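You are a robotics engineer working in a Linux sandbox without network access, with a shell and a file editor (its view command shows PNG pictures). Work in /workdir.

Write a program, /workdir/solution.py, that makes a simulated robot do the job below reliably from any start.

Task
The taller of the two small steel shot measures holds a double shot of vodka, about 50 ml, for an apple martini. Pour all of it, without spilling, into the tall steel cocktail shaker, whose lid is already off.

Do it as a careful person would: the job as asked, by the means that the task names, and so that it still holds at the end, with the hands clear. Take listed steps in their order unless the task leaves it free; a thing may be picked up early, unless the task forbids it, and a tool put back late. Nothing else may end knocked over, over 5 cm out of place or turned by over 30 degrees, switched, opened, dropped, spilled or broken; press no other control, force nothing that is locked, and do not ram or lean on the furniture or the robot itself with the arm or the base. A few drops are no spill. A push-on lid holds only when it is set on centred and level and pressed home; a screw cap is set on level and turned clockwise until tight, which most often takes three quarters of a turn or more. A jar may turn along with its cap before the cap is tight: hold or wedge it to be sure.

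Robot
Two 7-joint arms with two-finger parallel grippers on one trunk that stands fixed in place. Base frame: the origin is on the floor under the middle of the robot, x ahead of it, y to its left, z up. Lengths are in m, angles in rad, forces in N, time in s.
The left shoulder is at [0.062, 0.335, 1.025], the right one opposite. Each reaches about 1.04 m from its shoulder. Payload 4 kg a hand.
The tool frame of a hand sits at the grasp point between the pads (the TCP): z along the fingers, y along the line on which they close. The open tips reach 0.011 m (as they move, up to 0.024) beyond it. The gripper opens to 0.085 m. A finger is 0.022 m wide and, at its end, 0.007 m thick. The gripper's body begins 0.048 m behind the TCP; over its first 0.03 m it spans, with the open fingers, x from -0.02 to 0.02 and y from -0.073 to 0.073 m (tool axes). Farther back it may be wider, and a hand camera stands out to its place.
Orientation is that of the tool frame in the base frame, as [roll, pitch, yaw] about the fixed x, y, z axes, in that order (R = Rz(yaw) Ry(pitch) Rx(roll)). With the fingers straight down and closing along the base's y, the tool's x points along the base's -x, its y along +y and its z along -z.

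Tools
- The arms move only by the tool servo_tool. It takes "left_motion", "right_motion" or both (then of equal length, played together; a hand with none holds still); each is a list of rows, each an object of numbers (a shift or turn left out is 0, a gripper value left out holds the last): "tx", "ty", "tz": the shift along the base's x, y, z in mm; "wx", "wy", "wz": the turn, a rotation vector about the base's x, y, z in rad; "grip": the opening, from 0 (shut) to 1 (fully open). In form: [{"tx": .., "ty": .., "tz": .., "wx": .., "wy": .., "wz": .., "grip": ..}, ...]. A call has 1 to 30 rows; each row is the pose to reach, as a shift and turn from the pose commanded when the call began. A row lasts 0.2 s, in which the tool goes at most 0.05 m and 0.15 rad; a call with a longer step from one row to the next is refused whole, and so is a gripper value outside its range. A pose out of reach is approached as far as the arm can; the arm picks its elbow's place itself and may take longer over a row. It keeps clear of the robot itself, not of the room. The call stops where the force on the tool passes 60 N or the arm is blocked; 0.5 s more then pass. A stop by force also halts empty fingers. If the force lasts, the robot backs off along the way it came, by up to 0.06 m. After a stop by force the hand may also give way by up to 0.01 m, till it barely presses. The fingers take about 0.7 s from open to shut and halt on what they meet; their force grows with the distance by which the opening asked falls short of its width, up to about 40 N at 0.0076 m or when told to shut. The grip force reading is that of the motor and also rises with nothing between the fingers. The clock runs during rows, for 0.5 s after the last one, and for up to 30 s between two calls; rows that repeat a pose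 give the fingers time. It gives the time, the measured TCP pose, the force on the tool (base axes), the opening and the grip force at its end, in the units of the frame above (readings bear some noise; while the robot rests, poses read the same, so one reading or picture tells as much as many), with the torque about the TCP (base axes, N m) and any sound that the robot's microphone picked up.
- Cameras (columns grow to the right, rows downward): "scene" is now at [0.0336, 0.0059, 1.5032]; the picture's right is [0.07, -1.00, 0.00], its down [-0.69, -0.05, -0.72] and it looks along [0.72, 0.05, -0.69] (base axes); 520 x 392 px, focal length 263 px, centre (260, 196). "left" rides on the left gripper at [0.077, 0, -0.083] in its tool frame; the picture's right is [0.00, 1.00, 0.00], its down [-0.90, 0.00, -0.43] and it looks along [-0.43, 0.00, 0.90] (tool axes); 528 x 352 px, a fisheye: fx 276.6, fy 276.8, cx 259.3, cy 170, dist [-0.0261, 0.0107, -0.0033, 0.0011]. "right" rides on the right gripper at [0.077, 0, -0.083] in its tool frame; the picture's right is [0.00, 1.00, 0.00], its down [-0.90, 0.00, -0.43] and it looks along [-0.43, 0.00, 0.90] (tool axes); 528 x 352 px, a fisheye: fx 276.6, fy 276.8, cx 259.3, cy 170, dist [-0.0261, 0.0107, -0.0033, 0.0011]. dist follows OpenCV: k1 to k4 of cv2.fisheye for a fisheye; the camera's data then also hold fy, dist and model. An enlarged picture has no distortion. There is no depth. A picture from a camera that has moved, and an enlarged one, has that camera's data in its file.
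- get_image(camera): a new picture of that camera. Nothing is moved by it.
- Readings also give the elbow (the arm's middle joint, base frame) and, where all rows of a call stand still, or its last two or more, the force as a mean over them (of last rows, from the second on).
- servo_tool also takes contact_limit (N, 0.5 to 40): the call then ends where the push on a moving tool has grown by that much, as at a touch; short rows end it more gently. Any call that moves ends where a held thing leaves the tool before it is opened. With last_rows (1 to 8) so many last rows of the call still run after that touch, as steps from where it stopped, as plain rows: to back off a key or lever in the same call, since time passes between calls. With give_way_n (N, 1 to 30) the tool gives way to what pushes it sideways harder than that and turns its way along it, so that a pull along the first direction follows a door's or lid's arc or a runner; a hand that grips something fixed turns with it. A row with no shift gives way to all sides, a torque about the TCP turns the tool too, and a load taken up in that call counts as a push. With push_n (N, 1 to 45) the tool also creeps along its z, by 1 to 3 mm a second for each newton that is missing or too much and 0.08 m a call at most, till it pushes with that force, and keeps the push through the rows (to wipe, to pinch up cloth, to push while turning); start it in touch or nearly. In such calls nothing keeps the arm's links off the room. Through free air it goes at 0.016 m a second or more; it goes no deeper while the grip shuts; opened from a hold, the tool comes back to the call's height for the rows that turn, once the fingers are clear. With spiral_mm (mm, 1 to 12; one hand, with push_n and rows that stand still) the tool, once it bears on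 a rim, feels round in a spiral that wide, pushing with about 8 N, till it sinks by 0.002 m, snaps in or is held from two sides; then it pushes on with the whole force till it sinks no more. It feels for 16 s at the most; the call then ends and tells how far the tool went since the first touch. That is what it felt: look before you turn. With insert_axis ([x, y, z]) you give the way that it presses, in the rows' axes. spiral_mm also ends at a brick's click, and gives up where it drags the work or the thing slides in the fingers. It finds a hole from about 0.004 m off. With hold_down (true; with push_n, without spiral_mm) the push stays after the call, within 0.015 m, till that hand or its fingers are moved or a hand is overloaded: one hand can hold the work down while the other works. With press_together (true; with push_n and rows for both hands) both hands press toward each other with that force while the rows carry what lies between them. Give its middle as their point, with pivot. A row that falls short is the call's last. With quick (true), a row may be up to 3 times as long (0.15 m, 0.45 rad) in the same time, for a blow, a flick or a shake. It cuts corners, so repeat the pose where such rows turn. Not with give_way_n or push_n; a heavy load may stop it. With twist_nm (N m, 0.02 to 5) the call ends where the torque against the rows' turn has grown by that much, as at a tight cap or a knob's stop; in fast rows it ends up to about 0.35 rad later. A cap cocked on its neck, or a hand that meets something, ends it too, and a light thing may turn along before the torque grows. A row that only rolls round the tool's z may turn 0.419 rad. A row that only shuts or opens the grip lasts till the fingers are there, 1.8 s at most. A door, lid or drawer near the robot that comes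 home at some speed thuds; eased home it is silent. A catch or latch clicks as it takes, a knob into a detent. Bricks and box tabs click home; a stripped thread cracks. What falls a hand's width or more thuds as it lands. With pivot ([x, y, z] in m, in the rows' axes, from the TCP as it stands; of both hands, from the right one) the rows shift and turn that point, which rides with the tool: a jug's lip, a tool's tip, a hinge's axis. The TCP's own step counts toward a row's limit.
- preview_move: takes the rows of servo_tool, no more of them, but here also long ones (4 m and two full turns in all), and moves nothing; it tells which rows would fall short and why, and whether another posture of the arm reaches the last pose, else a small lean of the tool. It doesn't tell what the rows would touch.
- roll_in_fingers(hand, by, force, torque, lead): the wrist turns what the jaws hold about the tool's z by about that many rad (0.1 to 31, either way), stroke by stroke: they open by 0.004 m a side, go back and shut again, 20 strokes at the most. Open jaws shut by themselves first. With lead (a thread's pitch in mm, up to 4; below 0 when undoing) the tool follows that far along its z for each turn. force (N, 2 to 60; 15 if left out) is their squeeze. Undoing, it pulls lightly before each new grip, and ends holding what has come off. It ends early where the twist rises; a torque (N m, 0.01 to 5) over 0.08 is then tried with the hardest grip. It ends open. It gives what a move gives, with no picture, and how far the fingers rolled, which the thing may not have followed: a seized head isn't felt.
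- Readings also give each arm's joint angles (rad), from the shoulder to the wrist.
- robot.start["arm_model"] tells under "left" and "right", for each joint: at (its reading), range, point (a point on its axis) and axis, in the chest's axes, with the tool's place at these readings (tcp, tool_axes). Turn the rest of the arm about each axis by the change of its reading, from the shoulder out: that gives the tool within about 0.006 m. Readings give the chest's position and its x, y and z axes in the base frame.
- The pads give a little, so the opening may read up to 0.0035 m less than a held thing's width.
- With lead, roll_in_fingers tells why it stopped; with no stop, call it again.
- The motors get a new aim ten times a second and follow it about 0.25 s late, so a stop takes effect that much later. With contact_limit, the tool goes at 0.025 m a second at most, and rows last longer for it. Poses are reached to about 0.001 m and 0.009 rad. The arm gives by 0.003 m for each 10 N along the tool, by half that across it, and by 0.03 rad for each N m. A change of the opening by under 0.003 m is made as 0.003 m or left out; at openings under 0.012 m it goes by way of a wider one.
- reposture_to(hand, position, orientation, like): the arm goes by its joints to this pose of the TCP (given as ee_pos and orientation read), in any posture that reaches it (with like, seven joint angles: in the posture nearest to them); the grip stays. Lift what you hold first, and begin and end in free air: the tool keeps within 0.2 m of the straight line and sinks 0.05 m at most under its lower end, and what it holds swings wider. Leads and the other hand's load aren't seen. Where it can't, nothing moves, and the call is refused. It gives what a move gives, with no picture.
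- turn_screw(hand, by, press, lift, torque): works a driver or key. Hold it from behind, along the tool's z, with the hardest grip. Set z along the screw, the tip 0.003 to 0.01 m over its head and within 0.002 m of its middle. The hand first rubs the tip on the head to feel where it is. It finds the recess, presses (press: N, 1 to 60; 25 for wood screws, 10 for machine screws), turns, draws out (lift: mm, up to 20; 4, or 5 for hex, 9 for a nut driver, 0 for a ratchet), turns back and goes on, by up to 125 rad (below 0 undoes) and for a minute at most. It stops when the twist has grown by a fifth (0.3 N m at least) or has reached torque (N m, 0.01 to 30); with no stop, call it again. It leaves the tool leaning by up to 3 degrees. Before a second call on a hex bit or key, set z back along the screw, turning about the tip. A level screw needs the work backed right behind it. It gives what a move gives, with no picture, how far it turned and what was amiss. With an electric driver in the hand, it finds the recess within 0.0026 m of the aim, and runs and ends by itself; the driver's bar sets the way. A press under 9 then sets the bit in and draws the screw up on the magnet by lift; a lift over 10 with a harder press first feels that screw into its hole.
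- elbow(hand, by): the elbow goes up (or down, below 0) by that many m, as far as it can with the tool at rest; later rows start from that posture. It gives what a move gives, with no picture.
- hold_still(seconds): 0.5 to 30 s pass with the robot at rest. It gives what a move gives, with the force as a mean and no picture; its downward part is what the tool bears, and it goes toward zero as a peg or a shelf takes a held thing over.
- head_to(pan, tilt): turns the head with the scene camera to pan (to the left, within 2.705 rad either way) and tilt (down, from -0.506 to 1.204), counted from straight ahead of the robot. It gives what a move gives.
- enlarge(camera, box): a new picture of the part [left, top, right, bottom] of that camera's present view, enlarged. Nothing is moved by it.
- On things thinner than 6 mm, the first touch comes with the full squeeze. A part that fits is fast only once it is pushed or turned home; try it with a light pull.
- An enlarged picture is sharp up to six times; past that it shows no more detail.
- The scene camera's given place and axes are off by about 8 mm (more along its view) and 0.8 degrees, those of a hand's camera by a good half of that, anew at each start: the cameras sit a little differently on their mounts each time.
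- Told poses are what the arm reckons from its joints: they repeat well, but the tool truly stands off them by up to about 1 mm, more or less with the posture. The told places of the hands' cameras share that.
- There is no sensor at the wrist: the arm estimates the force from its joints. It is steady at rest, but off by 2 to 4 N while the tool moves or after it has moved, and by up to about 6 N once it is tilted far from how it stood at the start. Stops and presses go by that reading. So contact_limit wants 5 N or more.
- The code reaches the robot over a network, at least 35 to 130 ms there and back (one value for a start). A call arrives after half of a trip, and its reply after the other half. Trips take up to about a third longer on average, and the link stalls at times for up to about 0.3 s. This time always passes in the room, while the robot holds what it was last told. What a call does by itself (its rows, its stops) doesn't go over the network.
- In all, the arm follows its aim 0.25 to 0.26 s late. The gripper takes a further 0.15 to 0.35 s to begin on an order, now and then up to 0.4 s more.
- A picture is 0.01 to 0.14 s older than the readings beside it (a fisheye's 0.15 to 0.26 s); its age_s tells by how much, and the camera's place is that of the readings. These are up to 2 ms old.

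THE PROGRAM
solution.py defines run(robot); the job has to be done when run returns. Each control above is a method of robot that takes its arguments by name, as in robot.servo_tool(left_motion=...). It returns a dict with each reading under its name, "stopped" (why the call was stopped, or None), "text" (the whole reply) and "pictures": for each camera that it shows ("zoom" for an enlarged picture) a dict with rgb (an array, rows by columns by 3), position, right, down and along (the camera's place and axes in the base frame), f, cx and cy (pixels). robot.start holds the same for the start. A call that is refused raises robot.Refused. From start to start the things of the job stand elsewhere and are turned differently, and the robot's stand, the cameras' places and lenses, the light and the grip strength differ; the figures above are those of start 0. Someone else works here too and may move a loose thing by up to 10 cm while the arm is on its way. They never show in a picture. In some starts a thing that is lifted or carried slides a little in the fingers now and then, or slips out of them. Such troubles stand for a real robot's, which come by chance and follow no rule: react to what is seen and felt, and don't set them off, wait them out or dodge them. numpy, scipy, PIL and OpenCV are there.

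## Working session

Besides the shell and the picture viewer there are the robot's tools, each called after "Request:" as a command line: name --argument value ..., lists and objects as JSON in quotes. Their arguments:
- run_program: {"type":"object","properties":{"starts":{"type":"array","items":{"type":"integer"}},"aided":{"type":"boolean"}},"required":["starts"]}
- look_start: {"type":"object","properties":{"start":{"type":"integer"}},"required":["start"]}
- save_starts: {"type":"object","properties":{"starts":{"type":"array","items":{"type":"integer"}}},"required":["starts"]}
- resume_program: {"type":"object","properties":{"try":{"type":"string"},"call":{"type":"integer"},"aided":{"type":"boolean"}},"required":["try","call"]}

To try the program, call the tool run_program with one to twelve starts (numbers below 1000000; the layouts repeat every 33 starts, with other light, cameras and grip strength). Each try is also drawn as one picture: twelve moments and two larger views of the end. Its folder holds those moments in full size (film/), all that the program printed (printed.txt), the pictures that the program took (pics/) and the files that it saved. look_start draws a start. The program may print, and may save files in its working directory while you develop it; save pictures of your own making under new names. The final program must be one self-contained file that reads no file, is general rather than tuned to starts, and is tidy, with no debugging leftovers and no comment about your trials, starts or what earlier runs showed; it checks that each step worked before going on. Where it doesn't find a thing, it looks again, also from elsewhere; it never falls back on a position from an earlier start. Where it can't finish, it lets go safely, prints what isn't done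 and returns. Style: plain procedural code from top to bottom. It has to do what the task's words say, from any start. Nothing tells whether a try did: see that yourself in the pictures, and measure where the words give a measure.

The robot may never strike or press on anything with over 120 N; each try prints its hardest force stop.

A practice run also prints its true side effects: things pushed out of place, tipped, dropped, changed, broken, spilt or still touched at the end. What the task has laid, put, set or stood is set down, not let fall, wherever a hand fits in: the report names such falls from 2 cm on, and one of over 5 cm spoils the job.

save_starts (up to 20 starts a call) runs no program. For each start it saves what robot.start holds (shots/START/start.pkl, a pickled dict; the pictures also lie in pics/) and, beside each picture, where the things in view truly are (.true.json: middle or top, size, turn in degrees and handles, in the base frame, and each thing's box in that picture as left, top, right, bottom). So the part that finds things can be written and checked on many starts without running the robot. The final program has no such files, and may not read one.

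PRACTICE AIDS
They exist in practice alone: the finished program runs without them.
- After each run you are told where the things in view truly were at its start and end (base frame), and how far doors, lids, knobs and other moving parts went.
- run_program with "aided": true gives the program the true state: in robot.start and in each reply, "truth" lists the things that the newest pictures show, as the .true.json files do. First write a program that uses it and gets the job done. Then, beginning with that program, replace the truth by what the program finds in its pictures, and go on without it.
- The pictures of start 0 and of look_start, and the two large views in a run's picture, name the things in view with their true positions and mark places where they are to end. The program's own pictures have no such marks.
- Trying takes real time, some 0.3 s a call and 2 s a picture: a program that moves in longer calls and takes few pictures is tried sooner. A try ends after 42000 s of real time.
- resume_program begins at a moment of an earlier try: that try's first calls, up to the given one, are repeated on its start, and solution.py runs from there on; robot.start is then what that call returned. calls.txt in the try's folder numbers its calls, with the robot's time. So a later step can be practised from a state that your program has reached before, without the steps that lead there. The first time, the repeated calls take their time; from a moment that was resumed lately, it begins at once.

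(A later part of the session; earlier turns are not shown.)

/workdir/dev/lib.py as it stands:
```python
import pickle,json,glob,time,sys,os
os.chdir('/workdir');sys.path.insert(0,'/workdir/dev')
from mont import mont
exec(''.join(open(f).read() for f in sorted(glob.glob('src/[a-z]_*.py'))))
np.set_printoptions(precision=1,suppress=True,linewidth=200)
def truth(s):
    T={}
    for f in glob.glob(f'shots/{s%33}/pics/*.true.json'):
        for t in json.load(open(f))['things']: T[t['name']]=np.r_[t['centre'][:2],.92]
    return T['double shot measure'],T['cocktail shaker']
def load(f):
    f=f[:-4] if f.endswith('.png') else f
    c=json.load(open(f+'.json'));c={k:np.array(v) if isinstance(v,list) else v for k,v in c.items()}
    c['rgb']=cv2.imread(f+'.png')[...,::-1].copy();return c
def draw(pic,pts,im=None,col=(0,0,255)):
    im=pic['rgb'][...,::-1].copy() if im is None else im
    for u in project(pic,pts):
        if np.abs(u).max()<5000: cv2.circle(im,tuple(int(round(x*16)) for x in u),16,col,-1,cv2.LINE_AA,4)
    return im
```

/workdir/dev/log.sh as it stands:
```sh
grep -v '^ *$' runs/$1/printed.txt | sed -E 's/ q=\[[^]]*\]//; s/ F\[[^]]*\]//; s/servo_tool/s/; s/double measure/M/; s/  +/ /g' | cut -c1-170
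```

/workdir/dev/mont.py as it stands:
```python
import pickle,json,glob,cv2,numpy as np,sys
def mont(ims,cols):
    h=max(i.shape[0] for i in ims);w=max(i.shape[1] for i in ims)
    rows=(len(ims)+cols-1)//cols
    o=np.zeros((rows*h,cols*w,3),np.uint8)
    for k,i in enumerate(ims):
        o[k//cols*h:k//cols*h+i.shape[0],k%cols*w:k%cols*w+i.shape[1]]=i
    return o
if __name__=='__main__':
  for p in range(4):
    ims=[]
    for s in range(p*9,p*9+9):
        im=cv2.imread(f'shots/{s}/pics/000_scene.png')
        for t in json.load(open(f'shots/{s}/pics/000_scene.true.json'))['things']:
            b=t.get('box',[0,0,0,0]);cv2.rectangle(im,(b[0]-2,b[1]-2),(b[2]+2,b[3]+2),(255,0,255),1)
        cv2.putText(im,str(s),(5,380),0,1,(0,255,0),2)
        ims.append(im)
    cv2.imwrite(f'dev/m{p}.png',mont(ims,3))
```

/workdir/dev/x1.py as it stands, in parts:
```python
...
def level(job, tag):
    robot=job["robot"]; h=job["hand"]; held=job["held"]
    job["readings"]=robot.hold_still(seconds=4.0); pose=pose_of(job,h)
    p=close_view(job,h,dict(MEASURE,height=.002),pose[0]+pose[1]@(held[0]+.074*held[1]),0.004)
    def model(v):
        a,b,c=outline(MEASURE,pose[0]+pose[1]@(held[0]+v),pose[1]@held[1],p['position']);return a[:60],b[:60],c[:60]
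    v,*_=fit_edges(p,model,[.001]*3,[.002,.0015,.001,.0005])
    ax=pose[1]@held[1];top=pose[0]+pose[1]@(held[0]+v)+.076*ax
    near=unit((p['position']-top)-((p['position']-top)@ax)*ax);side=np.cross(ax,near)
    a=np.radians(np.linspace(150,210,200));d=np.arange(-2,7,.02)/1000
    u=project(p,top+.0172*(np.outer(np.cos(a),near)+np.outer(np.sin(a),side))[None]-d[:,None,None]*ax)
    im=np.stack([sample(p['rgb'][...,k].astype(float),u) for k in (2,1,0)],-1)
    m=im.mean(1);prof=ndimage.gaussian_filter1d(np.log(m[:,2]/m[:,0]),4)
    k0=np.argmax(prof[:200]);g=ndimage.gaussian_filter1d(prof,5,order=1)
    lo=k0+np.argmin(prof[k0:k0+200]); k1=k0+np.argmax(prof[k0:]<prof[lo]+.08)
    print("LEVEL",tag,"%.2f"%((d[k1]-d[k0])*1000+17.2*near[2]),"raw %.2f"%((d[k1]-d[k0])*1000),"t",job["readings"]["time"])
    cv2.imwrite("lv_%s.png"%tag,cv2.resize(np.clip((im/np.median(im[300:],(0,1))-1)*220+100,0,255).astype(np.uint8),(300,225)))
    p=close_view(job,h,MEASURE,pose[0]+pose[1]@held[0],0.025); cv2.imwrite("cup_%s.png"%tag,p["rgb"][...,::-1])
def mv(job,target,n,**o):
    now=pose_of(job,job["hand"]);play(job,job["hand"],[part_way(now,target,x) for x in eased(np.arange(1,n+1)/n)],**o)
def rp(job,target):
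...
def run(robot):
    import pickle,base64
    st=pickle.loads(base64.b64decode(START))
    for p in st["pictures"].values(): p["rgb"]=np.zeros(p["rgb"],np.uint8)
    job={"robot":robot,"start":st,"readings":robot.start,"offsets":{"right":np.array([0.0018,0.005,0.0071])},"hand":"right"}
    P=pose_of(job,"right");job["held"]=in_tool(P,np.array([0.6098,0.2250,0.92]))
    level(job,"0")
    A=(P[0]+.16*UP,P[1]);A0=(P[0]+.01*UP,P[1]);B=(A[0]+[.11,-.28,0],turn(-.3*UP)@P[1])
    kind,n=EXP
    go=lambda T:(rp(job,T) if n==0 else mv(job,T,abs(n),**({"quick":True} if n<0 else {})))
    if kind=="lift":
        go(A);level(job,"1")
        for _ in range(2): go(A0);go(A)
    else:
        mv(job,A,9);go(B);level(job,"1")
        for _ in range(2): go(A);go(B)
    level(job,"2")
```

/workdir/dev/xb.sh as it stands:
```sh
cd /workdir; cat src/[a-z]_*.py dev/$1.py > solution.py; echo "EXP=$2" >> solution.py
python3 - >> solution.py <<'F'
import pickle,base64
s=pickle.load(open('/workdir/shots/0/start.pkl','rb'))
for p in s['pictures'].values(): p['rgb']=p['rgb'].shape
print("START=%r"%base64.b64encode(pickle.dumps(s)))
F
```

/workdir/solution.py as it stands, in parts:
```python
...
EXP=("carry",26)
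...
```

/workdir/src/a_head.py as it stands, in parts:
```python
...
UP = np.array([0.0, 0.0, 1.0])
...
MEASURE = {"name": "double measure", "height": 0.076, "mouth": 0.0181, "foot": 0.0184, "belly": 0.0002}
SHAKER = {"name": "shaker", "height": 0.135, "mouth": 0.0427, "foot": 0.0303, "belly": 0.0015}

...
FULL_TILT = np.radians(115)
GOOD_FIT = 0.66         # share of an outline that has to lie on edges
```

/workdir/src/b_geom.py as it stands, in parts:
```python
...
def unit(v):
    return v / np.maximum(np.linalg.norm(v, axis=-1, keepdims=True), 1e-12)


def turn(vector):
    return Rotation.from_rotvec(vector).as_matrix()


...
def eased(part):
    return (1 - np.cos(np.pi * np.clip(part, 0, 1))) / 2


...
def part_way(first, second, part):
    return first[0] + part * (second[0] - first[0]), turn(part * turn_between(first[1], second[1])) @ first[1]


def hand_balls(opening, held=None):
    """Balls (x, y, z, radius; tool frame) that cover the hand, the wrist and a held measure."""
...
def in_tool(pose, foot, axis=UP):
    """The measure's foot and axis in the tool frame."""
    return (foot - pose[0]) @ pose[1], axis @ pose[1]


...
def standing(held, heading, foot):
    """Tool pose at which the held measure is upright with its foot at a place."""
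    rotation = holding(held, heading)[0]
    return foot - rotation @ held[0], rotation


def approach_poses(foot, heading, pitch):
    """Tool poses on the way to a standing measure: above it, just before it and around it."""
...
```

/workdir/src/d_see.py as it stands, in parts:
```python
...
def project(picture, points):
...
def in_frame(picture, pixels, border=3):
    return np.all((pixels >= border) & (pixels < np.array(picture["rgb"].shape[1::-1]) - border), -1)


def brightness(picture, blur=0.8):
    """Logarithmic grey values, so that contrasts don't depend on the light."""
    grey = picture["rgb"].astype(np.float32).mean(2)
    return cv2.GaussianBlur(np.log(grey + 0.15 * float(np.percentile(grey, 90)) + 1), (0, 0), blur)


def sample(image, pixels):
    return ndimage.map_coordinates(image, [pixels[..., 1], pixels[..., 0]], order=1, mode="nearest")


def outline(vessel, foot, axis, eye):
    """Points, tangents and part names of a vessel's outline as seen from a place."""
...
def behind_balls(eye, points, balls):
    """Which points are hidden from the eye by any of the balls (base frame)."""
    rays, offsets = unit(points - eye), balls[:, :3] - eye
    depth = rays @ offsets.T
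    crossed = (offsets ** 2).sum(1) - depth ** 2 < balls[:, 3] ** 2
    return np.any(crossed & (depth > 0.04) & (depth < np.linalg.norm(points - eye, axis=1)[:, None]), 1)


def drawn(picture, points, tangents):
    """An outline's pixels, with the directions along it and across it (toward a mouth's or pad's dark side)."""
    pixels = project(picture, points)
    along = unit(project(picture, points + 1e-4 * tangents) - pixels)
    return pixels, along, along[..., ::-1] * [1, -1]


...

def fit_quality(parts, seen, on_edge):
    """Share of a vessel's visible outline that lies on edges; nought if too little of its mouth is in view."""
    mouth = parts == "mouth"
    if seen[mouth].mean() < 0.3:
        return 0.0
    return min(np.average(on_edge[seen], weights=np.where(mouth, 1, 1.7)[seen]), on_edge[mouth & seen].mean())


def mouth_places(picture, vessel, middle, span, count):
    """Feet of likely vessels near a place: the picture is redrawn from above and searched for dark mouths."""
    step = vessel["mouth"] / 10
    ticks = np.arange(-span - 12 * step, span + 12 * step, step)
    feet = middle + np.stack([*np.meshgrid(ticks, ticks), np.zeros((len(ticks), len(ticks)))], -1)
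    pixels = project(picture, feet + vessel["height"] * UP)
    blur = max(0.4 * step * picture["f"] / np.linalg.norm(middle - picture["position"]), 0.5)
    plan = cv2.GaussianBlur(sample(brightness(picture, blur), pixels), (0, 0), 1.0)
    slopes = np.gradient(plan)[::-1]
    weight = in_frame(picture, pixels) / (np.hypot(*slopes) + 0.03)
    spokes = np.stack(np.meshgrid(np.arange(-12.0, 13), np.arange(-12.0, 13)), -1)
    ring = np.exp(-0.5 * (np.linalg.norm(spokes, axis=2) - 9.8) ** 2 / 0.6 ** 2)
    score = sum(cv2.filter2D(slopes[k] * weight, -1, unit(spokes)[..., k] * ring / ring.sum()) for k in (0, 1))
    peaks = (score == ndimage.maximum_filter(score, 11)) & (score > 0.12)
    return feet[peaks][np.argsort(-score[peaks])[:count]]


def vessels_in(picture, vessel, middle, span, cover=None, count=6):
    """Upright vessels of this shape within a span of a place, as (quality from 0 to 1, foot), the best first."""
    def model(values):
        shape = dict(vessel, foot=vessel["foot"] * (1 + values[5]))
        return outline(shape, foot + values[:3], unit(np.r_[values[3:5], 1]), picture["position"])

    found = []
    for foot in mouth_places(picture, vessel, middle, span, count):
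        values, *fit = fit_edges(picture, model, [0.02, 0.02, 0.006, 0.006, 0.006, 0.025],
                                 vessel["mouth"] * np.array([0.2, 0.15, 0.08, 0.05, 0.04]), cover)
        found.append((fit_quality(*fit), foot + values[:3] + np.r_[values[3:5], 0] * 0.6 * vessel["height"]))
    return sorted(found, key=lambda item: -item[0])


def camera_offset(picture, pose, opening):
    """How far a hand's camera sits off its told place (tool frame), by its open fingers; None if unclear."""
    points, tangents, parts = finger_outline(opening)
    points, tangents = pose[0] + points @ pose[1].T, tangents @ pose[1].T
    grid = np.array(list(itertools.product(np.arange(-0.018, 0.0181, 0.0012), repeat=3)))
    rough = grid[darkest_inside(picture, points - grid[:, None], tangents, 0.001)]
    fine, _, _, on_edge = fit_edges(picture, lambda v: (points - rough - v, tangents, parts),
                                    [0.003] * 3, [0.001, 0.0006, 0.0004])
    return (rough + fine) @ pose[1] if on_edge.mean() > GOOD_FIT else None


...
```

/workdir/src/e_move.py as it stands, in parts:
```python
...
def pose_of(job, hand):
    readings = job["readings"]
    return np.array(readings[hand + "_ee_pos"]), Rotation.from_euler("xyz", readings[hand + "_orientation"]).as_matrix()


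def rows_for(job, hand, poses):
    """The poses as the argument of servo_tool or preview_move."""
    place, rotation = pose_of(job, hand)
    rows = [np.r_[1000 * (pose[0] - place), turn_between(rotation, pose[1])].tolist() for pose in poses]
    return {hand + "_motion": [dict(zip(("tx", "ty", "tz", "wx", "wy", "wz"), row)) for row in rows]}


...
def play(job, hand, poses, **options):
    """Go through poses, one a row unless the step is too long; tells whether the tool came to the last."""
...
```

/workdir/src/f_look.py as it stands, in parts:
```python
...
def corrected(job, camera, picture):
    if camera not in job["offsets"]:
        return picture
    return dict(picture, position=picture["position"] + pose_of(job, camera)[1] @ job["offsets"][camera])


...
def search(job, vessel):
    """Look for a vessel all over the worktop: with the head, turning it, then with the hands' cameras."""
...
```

View /workdir/dev/v.png

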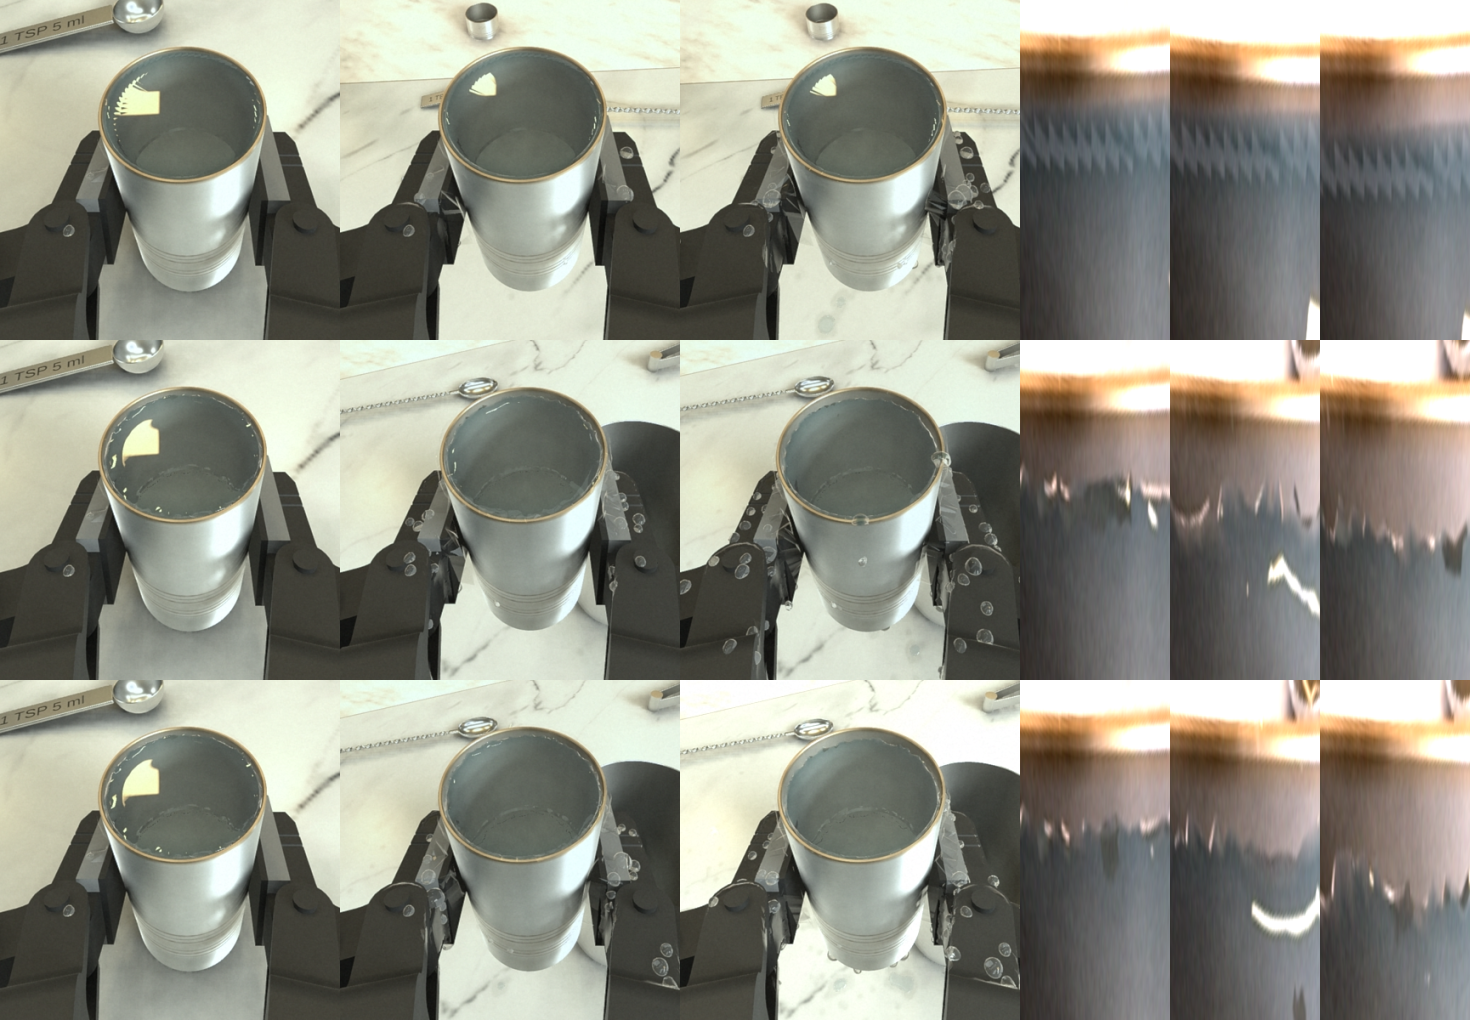

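```bash
cd /workdir && python3 - <<'E'
s=open('dev/x1.py').read()
a=s.index("    m=im.mean(1)");b=s.index('    cv2.imwrite("lv_')
s=s[:a]+'''    c=np.log(ndimage.gaussian_filter(im[...,2],(5,2))/ndimage.gaussian_filter(im[...,0],(5,2)));prof=np.median(c,1)
    w=np.maximum(prof[:170]-prof[:170].max()+.12,0);k0=int(round(np.average(np.arange(170),weights=w)))
    wall=np.median(c[k0+55:k0+75],0);liq=np.percentile(c[k0+75:],15,axis=0);thr=ndimage.uniform_filter1d((wall+liq)/2,31)
    k1=k0+60+np.argmax(c[k0+60:]<thr,0)
    print("LEVEL",tag,"%.2f"%(np.median(k1-k0)*.02+17.2*near[2]),"iqr %.2f"%(np.ptp(np.percentile(k1,[25,75]))*.02),"t",job["readings"]["time"])
'''+s[b:]
s=s.replace('''    kind,n=EXP
''','''    kind,n=EXP[:2]
''')
s=s.replace('''def mv(job,target,n,**o):
    now=pose_of(job,job["hand"]);play(job,job["hand"],[part_way(now,target,x) for x in eased(np.arange(1,n+1)/n)],**o)''','''def mv(job,target,n,**o):
    now=pose_of(job,job["hand"]);job["readings"]=job["robot"].servo_tool(**rows_for(job,job["hand"],[part_way(now,target,x) for x in eased(np.arange(1,n+1)/n)]),**o)''')
s=s.replace('seconds=4.0','seconds=2.0')
open('dev/x1.py','w').write(s)
E
cat > dev/xv.py <<'E'
import cv2,sys,numpy as np
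rows=[]
for r in sys.argv[1:]:
    a=[cv2.resize(cv2.imread(f'runs/{r}_start0/cup_{k}.png')[60:460,64:464],(270,270),interpolation=cv2.INTER_AREA) for k in '12']
    b=[cv2.resize(cv2.imread(f'runs/{r}_start0/lv_{k}.png'),(120,270)) for k in '012']
    rows.append(np.hstack(a+b))
cv2.imwrite('dev/v.png',np.vstack(rows))
E
bash dev/xb.sh x1 '("carry",0)'
```

```text
(no output)
```

Request:
resume_program --try "runs/011_start0" --call 25

```text
start 0: the program ran to its end; ended at 74 s after 15 calls; force stops 0; side effects: double measure is still touched; picture: runs/015_start0/film.png
truly, at the start (base frame, m): double shot measure middle [0.608, 0.225, 0.958], turned -130.0 degrees; cocktail shaker middle [0.79, -0.087, 0.988], turned -127.0 degrees
truly, at the end (base frame, m): double shot measure middle [0.72, -0.057, 1.118], turned -147.0 degrees; cocktail shaker middle [0.79, -0.087, 0.988], turned -127.0 degrees; bar spoon middle [0.849, 0.198, 0.932], turned -50.0 degrees; lemon half middle [0.288, 0.751, 0.932], turned 95.0 degrees; side plate middle [0.322, 0.76, 0.93], turned -45.0 degrees; lemon half middle [0.346, 0.736, 0.932], turned -45.0 degrees; lemon half middle [0.331, 0.793, 0.932], turned 25.0 degrees; ice tongs middle [1.112, -0.11, 0.931], turned -42.0 degrees; measuring teaspoon middle [0.646, 0.343, 0.923], turned -36.0 degrees
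LEVEL 0 2.53 iqr 0.60 t 54.3
LEVEL 1 3.51 iqr 0.86 t 61.9
LEVEL 2 3.39 iqr 0.46 t 73.9
```

```bash
cd /workdir && bash dev/xb.sh x1 '("carry",-13)'
```

```text
(no output)
```

Request:
resume_program --try "runs/011_start0" --call 25

```text
start 0: the program ran to its end; ended at 78 s after 15 calls; force stops 0; side effects: double measure is still touched; picture: runs/016_start0/film.png
truly, at the start (base frame, m): double shot measure middle [0.608, 0.225, 0.958], turned -130.0 degrees; cocktail shaker middle [0.79, -0.087, 0.988], turned -127.0 degrees
truly, at the end (base frame, m): double shot measure middle [0.719, -0.057, 1.119], turned -146.0 degrees; cocktail shaker middle [0.79, -0.087, 0.988], turned -127.0 degrees; bar spoon middle [0.849, 0.198, 0.932], turned -50.0 degrees; lemon half middle [0.288, 0.751, 0.932], turned 95.0 degrees; side plate middle [0.322, 0.76, 0.93], turned -45.0 degrees; lemon half middle [0.346, 0.736, 0.932], turned -45.0 degrees; lemon half middle [0.331, 0.793, 0.932], turned 25.0 degrees; ice tongs middle [1.112, -0.11, 0.931], turned -42.0 degrees; measuring teaspoon middle [0.646, 0.343, 0.923], turned -36.0 degrees
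LEVEL 0 2.53 iqr 0.60 t 54.3
LEVEL 1 3.70 iqr 0.96 t 62.7
LEVEL 2 3.90 iqr 0.90 t 78.2
```

```bash
cd /workdir && bash dev/xb.sh x1 '("carry",-8)'
```

```text
(no output)
```

Request:
resume_program --try "runs/011_start0" --call 25

```text
start 0: the program ran to its end; ended at 76 s after 15 calls; force stops 0; side effects: double measure is still touched; picture: runs/017_start0/film.png
truly, at the start (base frame, m): double shot measure middle [0.608, 0.225, 0.958], turned -130.0 degrees; cocktail shaker middle [0.79, -0.087, 0.988], turned -127.0 degrees
truly, at the end (base frame, m): double shot measure middle [0.72, -0.057, 1.118], turned -146.0 degrees; cocktail shaker middle [0.79, -0.087, 0.988], turned -127.0 degrees; bar spoon middle [0.849, 0.198, 0.932], turned -50.0 degrees; lemon half middle [0.288, 0.751, 0.932], turned 95.0 degrees; side plate middle [0.322, 0.76, 0.93], turned -45.0 degrees; lemon half middle [0.346, 0.736, 0.932], turned -45.0 degrees; lemon half middle [0.331, 0.793, 0.932], turned 25.0 degrees; ice tongs middle [1.112, -0.11, 0.931], turned -42.0 degrees; measuring teaspoon middle [0.646, 0.343, 0.923], turned -36.0 degrees
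LEVEL 0 2.53 iqr 0.60 t 54.3
LEVEL 1 3.30 iqr 0.56 t 61.7
LEVEL 2 3.74 iqr 0.67 t 75.5
```

```bash
cd /workdir && python3 dev/xv.py 015 016 017
```

```text
(no output)
```

View /workdir/dev/v.png

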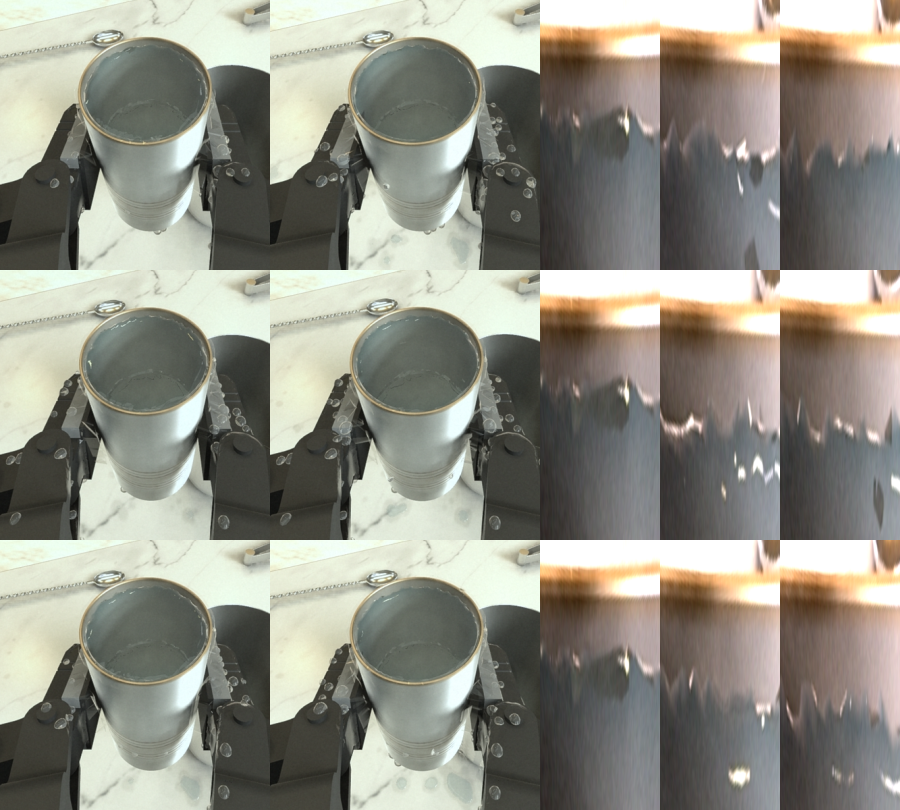

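View /workdir/runs/011_start7/film.png

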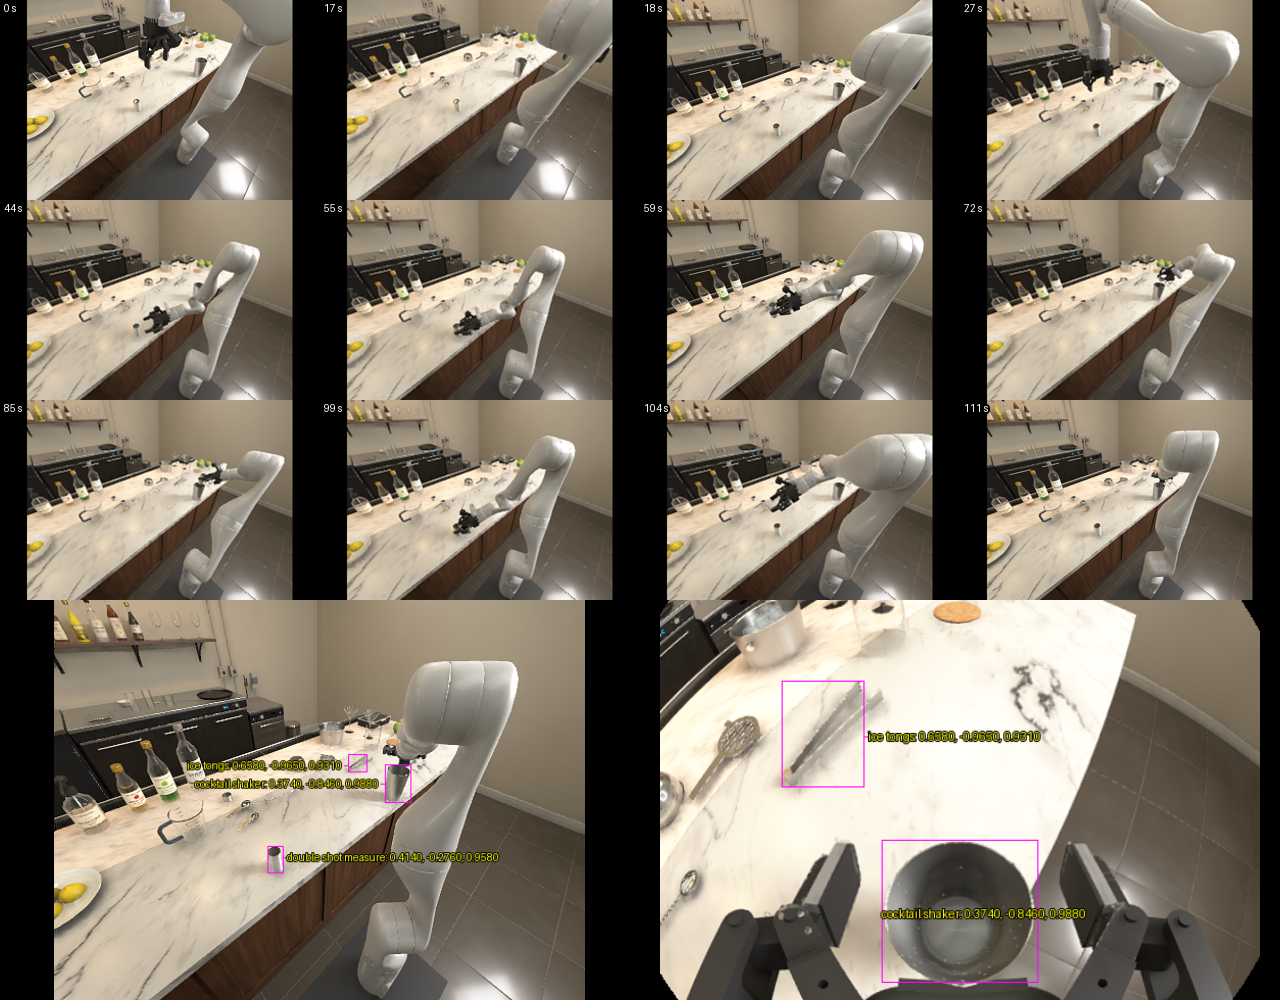

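```bash
cd /workdir && bash dev/log.sh 011_start7 | grep -v -e 'held_in d \[0. 0. 0' -e 's\[1\]' | sed -n '10,70p'
```

```text
 #8 reposture_to[0] t=27.5 right [0.4167, -0.3198, 1.2408] open 0.0851 cup [-52.6 -49.2 277.8] tilt 0 
 #9 reposture_to[0] t=39.0 right [0.3915, -0.3233, 1.1547] open 0.0851 cup [-165.2 -7.2 121.1] tilt 0 
 #10 preview every row is in reach
hover right cost 5.77 head 58 pitch 20
camera_offset [ 0.0027 -0.0024 -0.0042]
vessels_in #12 M [0.97, 0.11, 0.06]
seen_at right M [ 0.4169 -0.2691 0.9187] err [ 0.9 1.9 -1.3]
 #13 s[7] t=42.0 right [0.3845, -0.3225, 1.0815] open 0.0851 cup [-95.4 0.1 98.9] tilt 0 
vessels_in #14 M [0.99, 0.12, 0.08]
seen_at right M [ 0.4172 -0.269 0.9186] err [ 1.2 2. -1.4]
 #15 s[7] t=44.2 right [0.3866, -0.3176, 0.993] open 0.0851 cup [-14.2 0.5 63.7] tilt 0 
vessels_in #16 M [0.94, 0.17, 0.07]
seen_at right M [ 0.4172 -0.2691 0.9203] err [1.2 1.9 0.3]
 #17 s[6] t=46.3 right [0.4132, -0.2758, 0.9655] open 0.0851 cup [-5.2 -0.2 7.8] tilt 0 
vessels_in #18 M [0.98, 0.2, 0.18]
seen_at right M [ 0.417 -0.2688 0.9199] err [ 1. 2.2 -0.1]
reach_around True
 #19 s[3] t=48.5 right [0.4131, -0.2759, 0.9656] open 0.0473 cup [-5.2 -0.1 7.9] tilt 0 
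 #27 s[9] t=58.6 right [0.4129, -0.2755, 1.1229] open 0.0364 cup [-5.5 0.2 7.8] tilt 0 
lift True
seen_at right shaker None
vessels_in #29 shaker []
vessels_in #30 shaker [0.0, 0.0, 0.0]
seen_at scene shaker None
vessels_in #31 shaker [0.58, 0.34, 0.33]
vessels_in #32 shaker [0.41, 0.21, 0.16]
seen_at scene shaker None
 #33 preview every row is in reach
choose_pour [ 3. 40.]
 #34 s[23] t=65.5 right [0.3322, -0.8903, 1.1219] open 0.0361 cup [-8.9 -0.1 7.3] tilt 0 
held_in d [-3.8 0.5 -1.9] axis [0.001 0. 0.004]
vessels_in #36 shaker [1.0, 0.02, 0.0]
seen_at right shaker [ 0.3749 -0.8466 0.9198] err [ 0.9 -0.6 -0.2]
 #37 s[24] t=72.4 right [0.3883, -0.8757, 1.1046] open 0.0361 cup [-7.9 -0.6 8.4] tilt 86 
 #39 s[6] t=74.3 right [0.3866, -0.8625, 1.1062] open 0.0361 cup [-5.6 -0.1 7.2] tilt 110 
 #40 hold_still[0] t=77.4 right [0.3866, -0.8623, 1.1062] open 0.0361 cup [-5.7 -0.2 7.2] tilt 110 
held_in d [ 5.3 -0.1 3.4] axis [-0.041 -0. -0.097]
 #42 s[29] t=84.8 right [0.3656, -0.8508, 1.1199] open 0.0361 cup [-10.2 0.2 6.4] tilt 2 
held_in d [12.6 -0.5 29.7] axis [-0.285 0. -0.354]
pour True
 #44 s[6] t=87.5 right [0.3897, -0.8498, 1.1368] open 0.0361 cup [-9.5 0. 6.3] tilt 25 
lift True
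 #46 s[21] t=92.4 right [0.411, -0.279, 1.1348] open 0.0361 cup [-9.1 0.7 6.6] tilt 25 
 #48 s[9] t=95.0 right [0.4109, -0.2808, 0.9909] open 0.0361 cup [-9.2 0.9 6.6] tilt 25 
held_in d [-15. 0.4 -23.3] axis [0.236 0. 0.265]
 #50 s[19] t=98.9 right [0.4148, -0.2731, 0.9722] open 0.0361 cup [-11.6 0.6 6.3] tilt 2 stopped in row 11 (right hand): the force on the tool changed by as much as was a
 #51 s[6] t=100.7 right [0.4148, -0.2731, 0.9722] open 0.0605 cup [-13.6 0.8 5. ] tilt 0 
put_back None
 #52 s[10] t=103.3 right [0.4142, -0.2731, 1.1603] open 0.0605 cup [-173.4 0.7 104.2] tilt 0 
vessels_in #54 M [0.93, 0.0]
seen_at right M [ 0.4143 -0.2747 0.9187] err [ 0.3 1.3 -1.3]
Done: the vodka is in the shaker and the measure stands again.
 #55 preview every row is in reach
 #56 s[25] t=110.4 right [0.3746, -0.8474, 1.1199] open 0.0851 
real time 265
```

```bash
cd /workdir && cat >> dev/lib.py <<'E'

def entries(run):
    L=pickle.load(open(f'runs/{run}/log.pkl','rb'))
    files=[f for f in sorted(glob.glob(f'runs/{run}/pics/*.png')) if '/000_' not in f][-len(L):]
    for e,f in zip(L,files):
        e['file']=f; yield e
def pic_of(e): return corrected(e,e['kw']['camera'],load(e['file']))
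E
cat > dev/t7.py <<'E'
exec(open('/workdir/dev/lib.py').read())
ims=[]
for run in ('011_start0','011_start7','011_start2','011_start8'):
    es=[e for e in entries(run) if e['name']=='enlarge' and e['kw']['camera']!='scene' and e['held'] is None and 'reach_around' in e['stage']]
    for e in es:
        p=pic_of(e);r=vessels_in(p,MEASURE,e['measure'],.02)
        if not r or r[0][0]<.8 or not 0.11<p['position'][2]-.92<.19: continue
        f=r[0][1];near=unit((p['position']-f)*[1,1,0]);side=np.cross(UP,near)
        a=np.radians(np.linspace(-75,75,150));h=np.arange(40,-5,-.1)/1000
        u=project(p,f+.0184*(np.outer(np.cos(a),near)+np.outer(np.sin(a),side))[None]+h[:,None,None]*UP)
        im=np.stack([sample(p['rgb'][...,k].astype(float),u) for k in (2,1,0)],-1);ims.append(im.astype(np.uint8))
        pr=np.log(im[:,40:110].mean((1,2)));d2=ndimage.gaussian_filter1d(pr,3,order=2)
        k=[i for i in np.argsort(-d2) if d2[i]==ndimage.maximum_filter1d(d2,15)[i]][:6];print(run,np.sort(h[k])*1000)
cv2.imwrite('dev/v.png',mont(ims,8))
E
python3 dev/t7.py
```

```text
011_start0 [-2.8 17.6 20.5 27.8 30.6 33.6]
011_start0 [-4.9 15.5 18.5 26.1 29.1 32.1]
011_start7 [-2.1 18.1 21.  28.2 31.  34. ]
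011_start7 [-3.8 14.3 17.2 27.5 30.2 33.2]
011_start2 [-1.1 15.9 18.7 28.7 31.5 34.4]
011_start2 [-4.9 -3.2  0.2  4.4 12.  19.6]
011_start2 [-1.9 18.5 21.3 28.5 31.3 34.2]
011_start2 [ 0.8 20.7 23.5 30.6 33.4 36.2]
011_start2 [-1.5 18.7 21.5 28.7 31.5 34.4]
011_start8 [-0.8 16.2 19.1 29.1 31.9 34.9]
011_start8 [-1.3 16.  18.8 28.9 31.8 34.7]
011_start8 [-1.9 18.6 21.5 28.8 31.6 34.6]
011_start8 [-2.4 18.3 21.1 28.6 31.5 34.5]
011_start8 [-2.1 18.3 21.1 28.5 31.3 34.3]
```

View /workdir/dev/v.png

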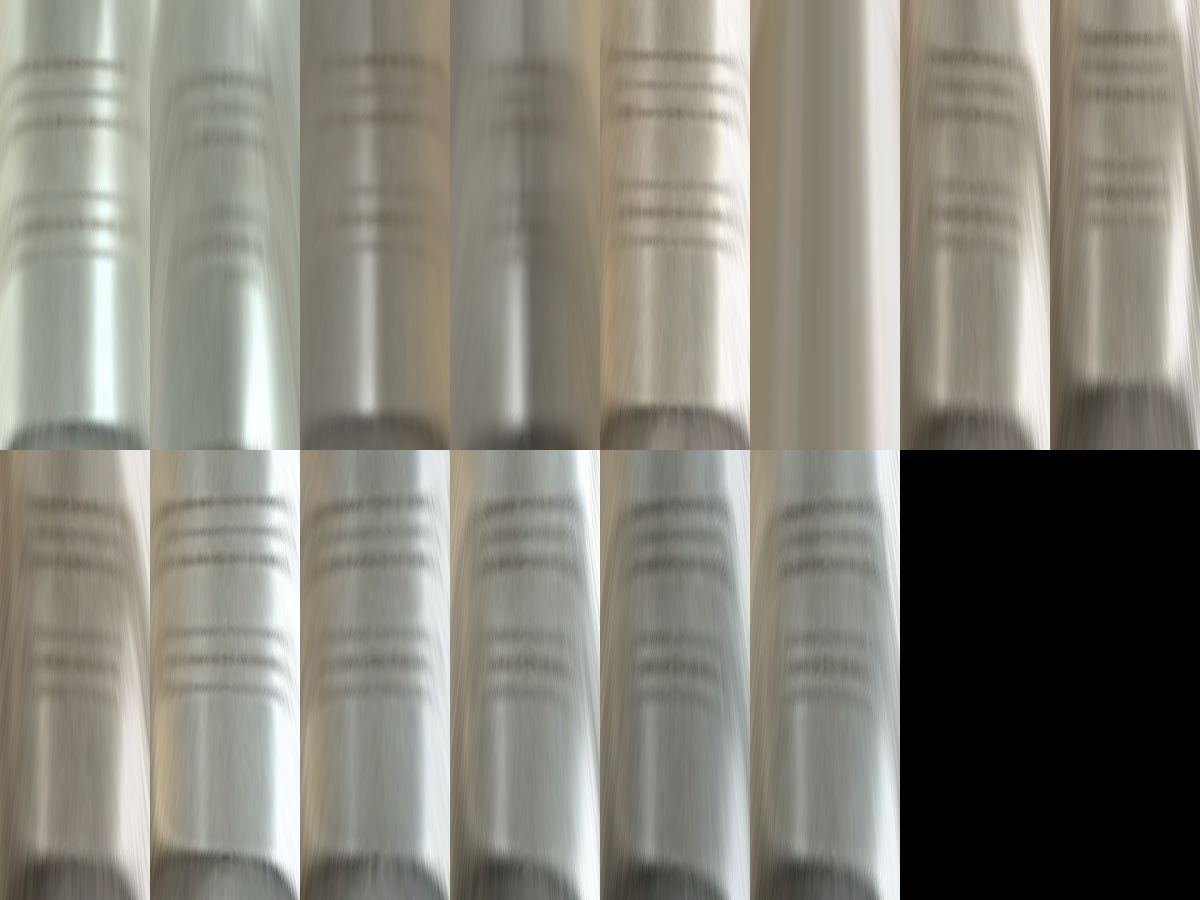

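```bash
cd /workdir && cat > dev/ed.py <<'E'
import re
def sub(f,a,b):
    f='/workdir/src/'+f+'.py';s=open(f).read(); assert s.count(a)==1,(f,a,s.count(a)); open(f,'w').write(s.replace(a,b))
def fn(f,name,text):
    f='/workdir/src/'+f+'.py';s=open(f).read();a=s.index('def %s('%name);m=re.search(r'\n\n\n(def |# -)',s[a:]);b=a+m.start()+3 if m else len(s)
    open(f,'w').write(s[:a]+(text.strip('\n')+'\n\n\n' if text else '')+s[b:])
E
python3 - <<'E'
exec(open('/workdir/dev/ed.py').read())
fn('d_see','held_in','''
def edge_agreement(picture, points, tangents, blur):
    """For each point of many outlines, how well (-1 to 1) the picture's edges run along it, to within a blur (px)."""
    down, right = np.gradient(brightness(picture))
    doubled = ((right + 1j * down) / (np.hypot(right, down) + 0.008)) ** 2
    pixels, _, across = drawn(picture, points, tangents)
    wanted = (across[..., 0] + 1j * across[..., 1]) ** 2
    return sum(part(wanted) * sample(ndimage.gaussian_filter(part(doubled), blur), pixels) for part in (np.real, np.imag))


def held_in(picture, pose, held):
    """The measure's foot and axis (tool frame) after it may have slid or swung between the pads; None if unclear."""
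    foot, axis = held
    near = -unit(UP - axis[2] * axis)
    points, tangents = [], []
    for height, radius, half, count in MEASURE_RINGS:
        angles = np.linspace(-half, half, count)
        spokes = np.outer(np.cos(angles), near) + np.outer(np.sin(angles), np.cross(axis, near))
        points += list((height - MEASURE["height"]) * axis + radius * spokes)
        tangents += list(np.cross(axis, spokes))
    top, rim = foot + MEASURE["height"] * axis, np.abs(np.array(points) @ axis) < 0.001
    best = np.zeros(4)
    for blur, steps, counts in ((5, [0.0015, 0, 0.0015, 0.1], [11, 0, 9, 3]),
                                (2, [0.001, 0.001, 0.001, 0.02], [3, 1, 3, 8]),
                                (1.2, [0.0004, 0.0003, 0.0004, 0.008], [3, 2, 3, 2])):
        grid = best + steps * np.array(list(itertools.product(*[range(-count, count + 1) for count in counts])))
        swings = turn(grid[:, 3:] * [0, 1, 0])
        rotations = (pose[1] @ swings).transpose(0, 2, 1)
        tops = pose[0] + (top + grid[:, :3]) @ pose[1].T
        agreement = edge_agreement(picture, tops[:, None] + points @ rotations, tangents @ rotations, blur)
        pick = np.argmax(agreement.mean(1) - 0.15 * np.abs(grid[:, 3]) - np.linalg.norm(grid[:, :3], axis=1))
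        best = grid[pick]
    if agreement[pick, rim].mean() < 0.3:
        return None
    return top + best[:3] - MEASURE["height"] * swings[pick] @ axis, swings[pick] @ axis
''')
sub('a_head','''SHAKER = {''','''# Height, radius, half the visible arc and number of samples: both edges of the rim, two grooved bands, the foot.
MEASURE_RINGS = ((0.076, 0.0172, 3.0, 24), (0.076, 0.0184, 3.0, 24),
                 (0.031, 0.0184, 1.0, 12), (0.018, 0.0184, 1.0, 12), (0.0, 0.0184, 1.3, 20))
SHAKER = {''')
fn('d_see','fit_quality','''
def fit_quality(parts, seen, on_edge):
    """Share of a vessel's visible outline that lies on edges, marked down where little of it is in view."""
    mouth = parts == "mouth"
    if seen[mouth].mean() < 0.3:
        return 0.0
    weights = seen * np.where(mouth, 1, 1.7)
    return min(weights @ on_edge / (weights.sum() + 8), on_edge[mouth & seen].mean())
''')
sub('d_see','def mouth_places(picture, vessel, middle, span, count):','def mouth_places(picture, vessel, middle, span, cover, count):')
sub('d_see','''    weight = in_frame(picture, pixels) / (np.hypot(*slopes) + 0.03)
''','''    hidden = behind_balls(picture["position"], feet[::4, ::4] + vessel["height"] * UP, cover)
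    hidden = hidden.repeat(4, 0).repeat(4, 1)[:len(ticks), :len(ticks)]
    weight = (in_frame(picture, pixels) & ~hidden) / (np.hypot(*slopes) + 0.03)
''')
sub('d_see','''(depth < np.linalg.norm(points - eye, axis=1)[:, None]), 1)''','''(depth < np.linalg.norm(points - eye, axis=-1, keepdims=True)), -1)''')
sub('d_see','cover=None, count=6):','cover, count):')
sub('d_see','for foot in mouth_places(picture, vessel, middle, span, count):','for foot in [middle, *mouth_places(picture, vessel, middle, span, cover, count)]:')
sub('a_head','GOOD_FIT = 0.66  ','GOOD_FIT = 0.55  ')
sub('d_see','if on_edge.mean() > GOOD_FIT else None','if on_edge.mean() > 0.66 else None')
E
cat > dev/t5.py <<'E'
exec(open('/workdir/dev/lib.py').read())
ims=[]
_ea=edge_agreement
def edge_agreement(*a):
    global last;last=_ea(*a);return last
for run in sys.argv[1:]:
  held=None
  for e in entries(run):
    if e['held'] is None: held=None
    if e['held'] is None or e['name']!='enlarge' or e['kw']['camera']=='scene' or 'seen_at' in e['stage']: continue
    p=pic_of(e);h=e['hand'];pose=pose_of(e,h)
    held=held or e['held'];t0=time.time();r=held_in(p,pose,held);dt=time.time()-t0
    T=e['truth'].get('double shot measure')
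    im=draw(p,outline(MEASURE,pose[0]+pose[1]@held[0],pose[1]@held[1],p['position'])[0],col=(0,255,0))
    bad=r is None
    if r:
        c=pose[0]+pose[1]@(r[0]+.038*r[1]);tilt=np.degrees(np.arccos((pose[1]@r[1])[2]))
        print(run,e['n'],'c',(r[0]+.038*r[1])*1000,'err',(c-T['centre'])@pose[1]*1000,'tilt %.1f'%tilt,T['tilt'],'rim %.2f'%last[:,:48].mean(1).max(),'%.2fs'%dt)
        im=draw(p,outline(MEASURE,pose[0]+pose[1]@r[0],pose[1]@r[1],p['position'])[0],im);held=r;bad=abs(tilt-T['tilt'])>2
    else: print(run,e['n'],None)
    if bad: ims.append(im)
if ims: cv2.imwrite('dev/v.png',mont(ims[:6],3))
E
python3 dev/t5.py 011_start7 010_start0 011_start8 011_start0
cat > dev/t8.py <<'E'
exec(open('/workdir/dev/lib.py').read())
for pitch in (20,32):
  around=approach_poses(np.zeros(3),0,np.radians(pitch))[2];held=in_tool(around,np.zeros(3))
  pose=standing(held,0,UP*.157);b=hand_balls(.036,held);b=b[b[:,2]>-.07];cov=np.c_[pose[0]+b[:,:3]@pose[1].T,b[:,3]]
  eye=pose[0]+pose[1]@[.077,0,-.083]
  for a in (.03,.05,.06,.07,.08,.09,.11):
    print(pitch,a,[int(100*(~behind_balls(eye,outline(SHAKER,np.array([a,s,0]),UP,eye)[0][:60],cov)).mean()) for s in (.05,.06,.07,.08,.09,.1)])
E
python3 dev/t8.py
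```

```text
011_start7 26 c [-4.6 -0.1  9.3] err [ 0.6 -0.   1.3] tilt 0.5 0 rim 0.63 0.22s
011_start7 28 c [-4.6 -0.1  9.3] err [ 1.  -0.3  1.4] tilt 0.7 0 rim 0.65 0.21s
011_start7 35 c [-8.2  0.2  8.4] err [0.8 0.3 1.1] tilt 0.1 0 rim 0.62 0.18s
011_start7 38 c [-6.7 -0.2  9. ] err [1.2 0.4 0.6] tilt 86.2 86 rim 0.61 0.16s
011_start7 41 c [-4.7  0.1  8.6] err [1.  0.3 1.4] tilt 110.5 110 rim 0.60 0.16s
011_start7 43 c [-8.1  0.1  6.5] err [ 2.1 -0.1  0.1] tilt 1.6 2 rim 0.53 0.18s
011_start7 45 c [-8.5 -0.2  7.5] err [ 1.6 -0.2  0.4] tilt 25.0 25 rim 0.52 0.18s
011_start7 47 c [-8.  -0.2  6.6] err [ 1.1 -0.9  0. ] tilt 24.0 25 rim 0.50 0.18s
011_start7 49 c [-8.  -0.2  6.6] err [ 1.2 -1.1  0. ] tilt 24.0 25 rim 0.50 0.20s
010_start0 26 c [-3.4  0.5  9.7] err [0.7 0.6 1.9] tilt 0.0 0 rim 0.59 0.18s
010_start0 28 c [-3.7  1.1 10.9] err [0.3 0.7 2.6] tilt 0.7 0 rim 0.59 0.18s
010_start0 37 c [-3.2  0.8  9.9] err [0.3 1.  1.4] tilt 0.2 0 rim 0.59 0.17s
010_start0 41 c [-3.3  0.8 10. ] err [0.6 0.3 1.4] tilt 5.3 5 rim 0.61 0.17s
010_start0 43 c [-4.3  0.2 10.7] err [-0.1  0.5  2.4] tilt 6.4 5 rim 0.57 0.18s
010_start0 45 c [-3.9  0.2 10.7] err [0.  0.3 1.9] tilt 4.6 4 rim 0.60 0.20s
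011_start8 67 c [-3.9  0.   9. ] err [0.6 0.5 2.1] tilt 0.0 0 rim 0.60 0.18s
011_start8 69 c [-4.3  0.6  9. ] err [0.7 1.3 1.7] tilt 0.1 0 rim 0.61 0.17s
011_start8 73 c [-3.7  0.6  8.4] err [0.5 1.  1.4] tilt 0.1 0 rim 0.56 0.19s
011_start8 76 c [-2.8  1.2  8.4] err [2.2 1.3 0.5] tilt 88.7 89 rim 0.49 0.19s
011_start8 79 c [-3.3  0.8  8.9] err [1.3 0.8 1. ] tilt 114.8 115 rim 0.54 0.18s
011_start8 81 c [-2.8  0.2  8. ] err [1.1 0.3 1. ] tilt 0.3 0 rim 0.56 0.18s
011_start8 83 c [-1.6 -0.2  7.7] err [2.3 0.3 0.9] tilt 0.7 0 rim 0.54 0.18s
011_start8 85 c [-1.7  0.5  7.8] err [1.3 0.4 0.7] tilt 0.3 0 rim 0.55 0.19s
011_start8 87 c [-2.8  0.1  7.9] err [1.4 0.5 0.5] tilt 0.4 0 rim 0.53 0.18s
011_start0 26 c [-3.4  0.4  9.3] err [0.9 0.3 2.5] tilt 0.9 0 rim 0.60 0.19s
011_start0 28 c [-3.4  0.4  9.3] err [0.2 0.9 2.6] tilt 0.9 0 rim 0.59 0.17s
011_start0 37 c [-2.2  0.7  8. ] err [2.2 0.1 1.8] tilt 0.1 0 rim 0.60 0.18s
011_start0 43 c [-2.8  0.4  8.7] err [1.3 0.7 2.5] tilt 0.8 0 rim 0.60 0.18s
011_start0 46 c [-3.3  0.4  8.8] err [0.7 0.1 2.8] tilt 89.9 89 rim 0.58 0.18s
011_start0 49 c [-3.3  0.1  8.8] err [ 1.5 -0.3  2.4] tilt 115.9 115 rim 0.55 0.17s
011_start0 51 c [-2.2  0.4  8.1] err [1.7 0.6 1.3] tilt 0.3 0 rim 0.56 0.19s
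011_start0 53 c [-2.6  0.4  8.1] err [1.9 0.2 1.3] tilt 0.3 0 rim 0.58 0.18s
011_start0 55 c [-1.8  0.7  8.2] err [1.6 0.7 1.4] tilt 0.1 0 rim 0.54 0.17s
011_start0 57 c [-2.4  0.4  8.2] err [1.8 0.7 1.2] tilt 0.1 0 rim 0.54 0.17s
20 0.03 [31, 38, 45, 51, 56, 63]
20 0.05 [38, 45, 51, 58, 66, 73]
20 0.06 [41, 48, 55, 61, 73, 83]
20 0.07 [50, 55, 60, 71, 85, 96]
20 0.08 [51, 60, 65, 73, 90, 100]
20 0.09 [56, 61, 68, 76, 100, 100]
20 0.11 [65, 71, 80, 90, 100, 100]
32 0.03 [41, 46, 53, 60, 66, 75]
32 0.05 [55, 58, 63, 70, 81, 100]
32 0.06 [60, 66, 71, 81, 93, 100]
32 0.07 [65, 71, 76, 88, 100, 100]
32 0.08 [70, 76, 83, 100, 100, 100]
32 0.09 [76, 86, 96, 100, 100, 100]
32 0.11 [93, 100, 100, 100, 100, 100]
```

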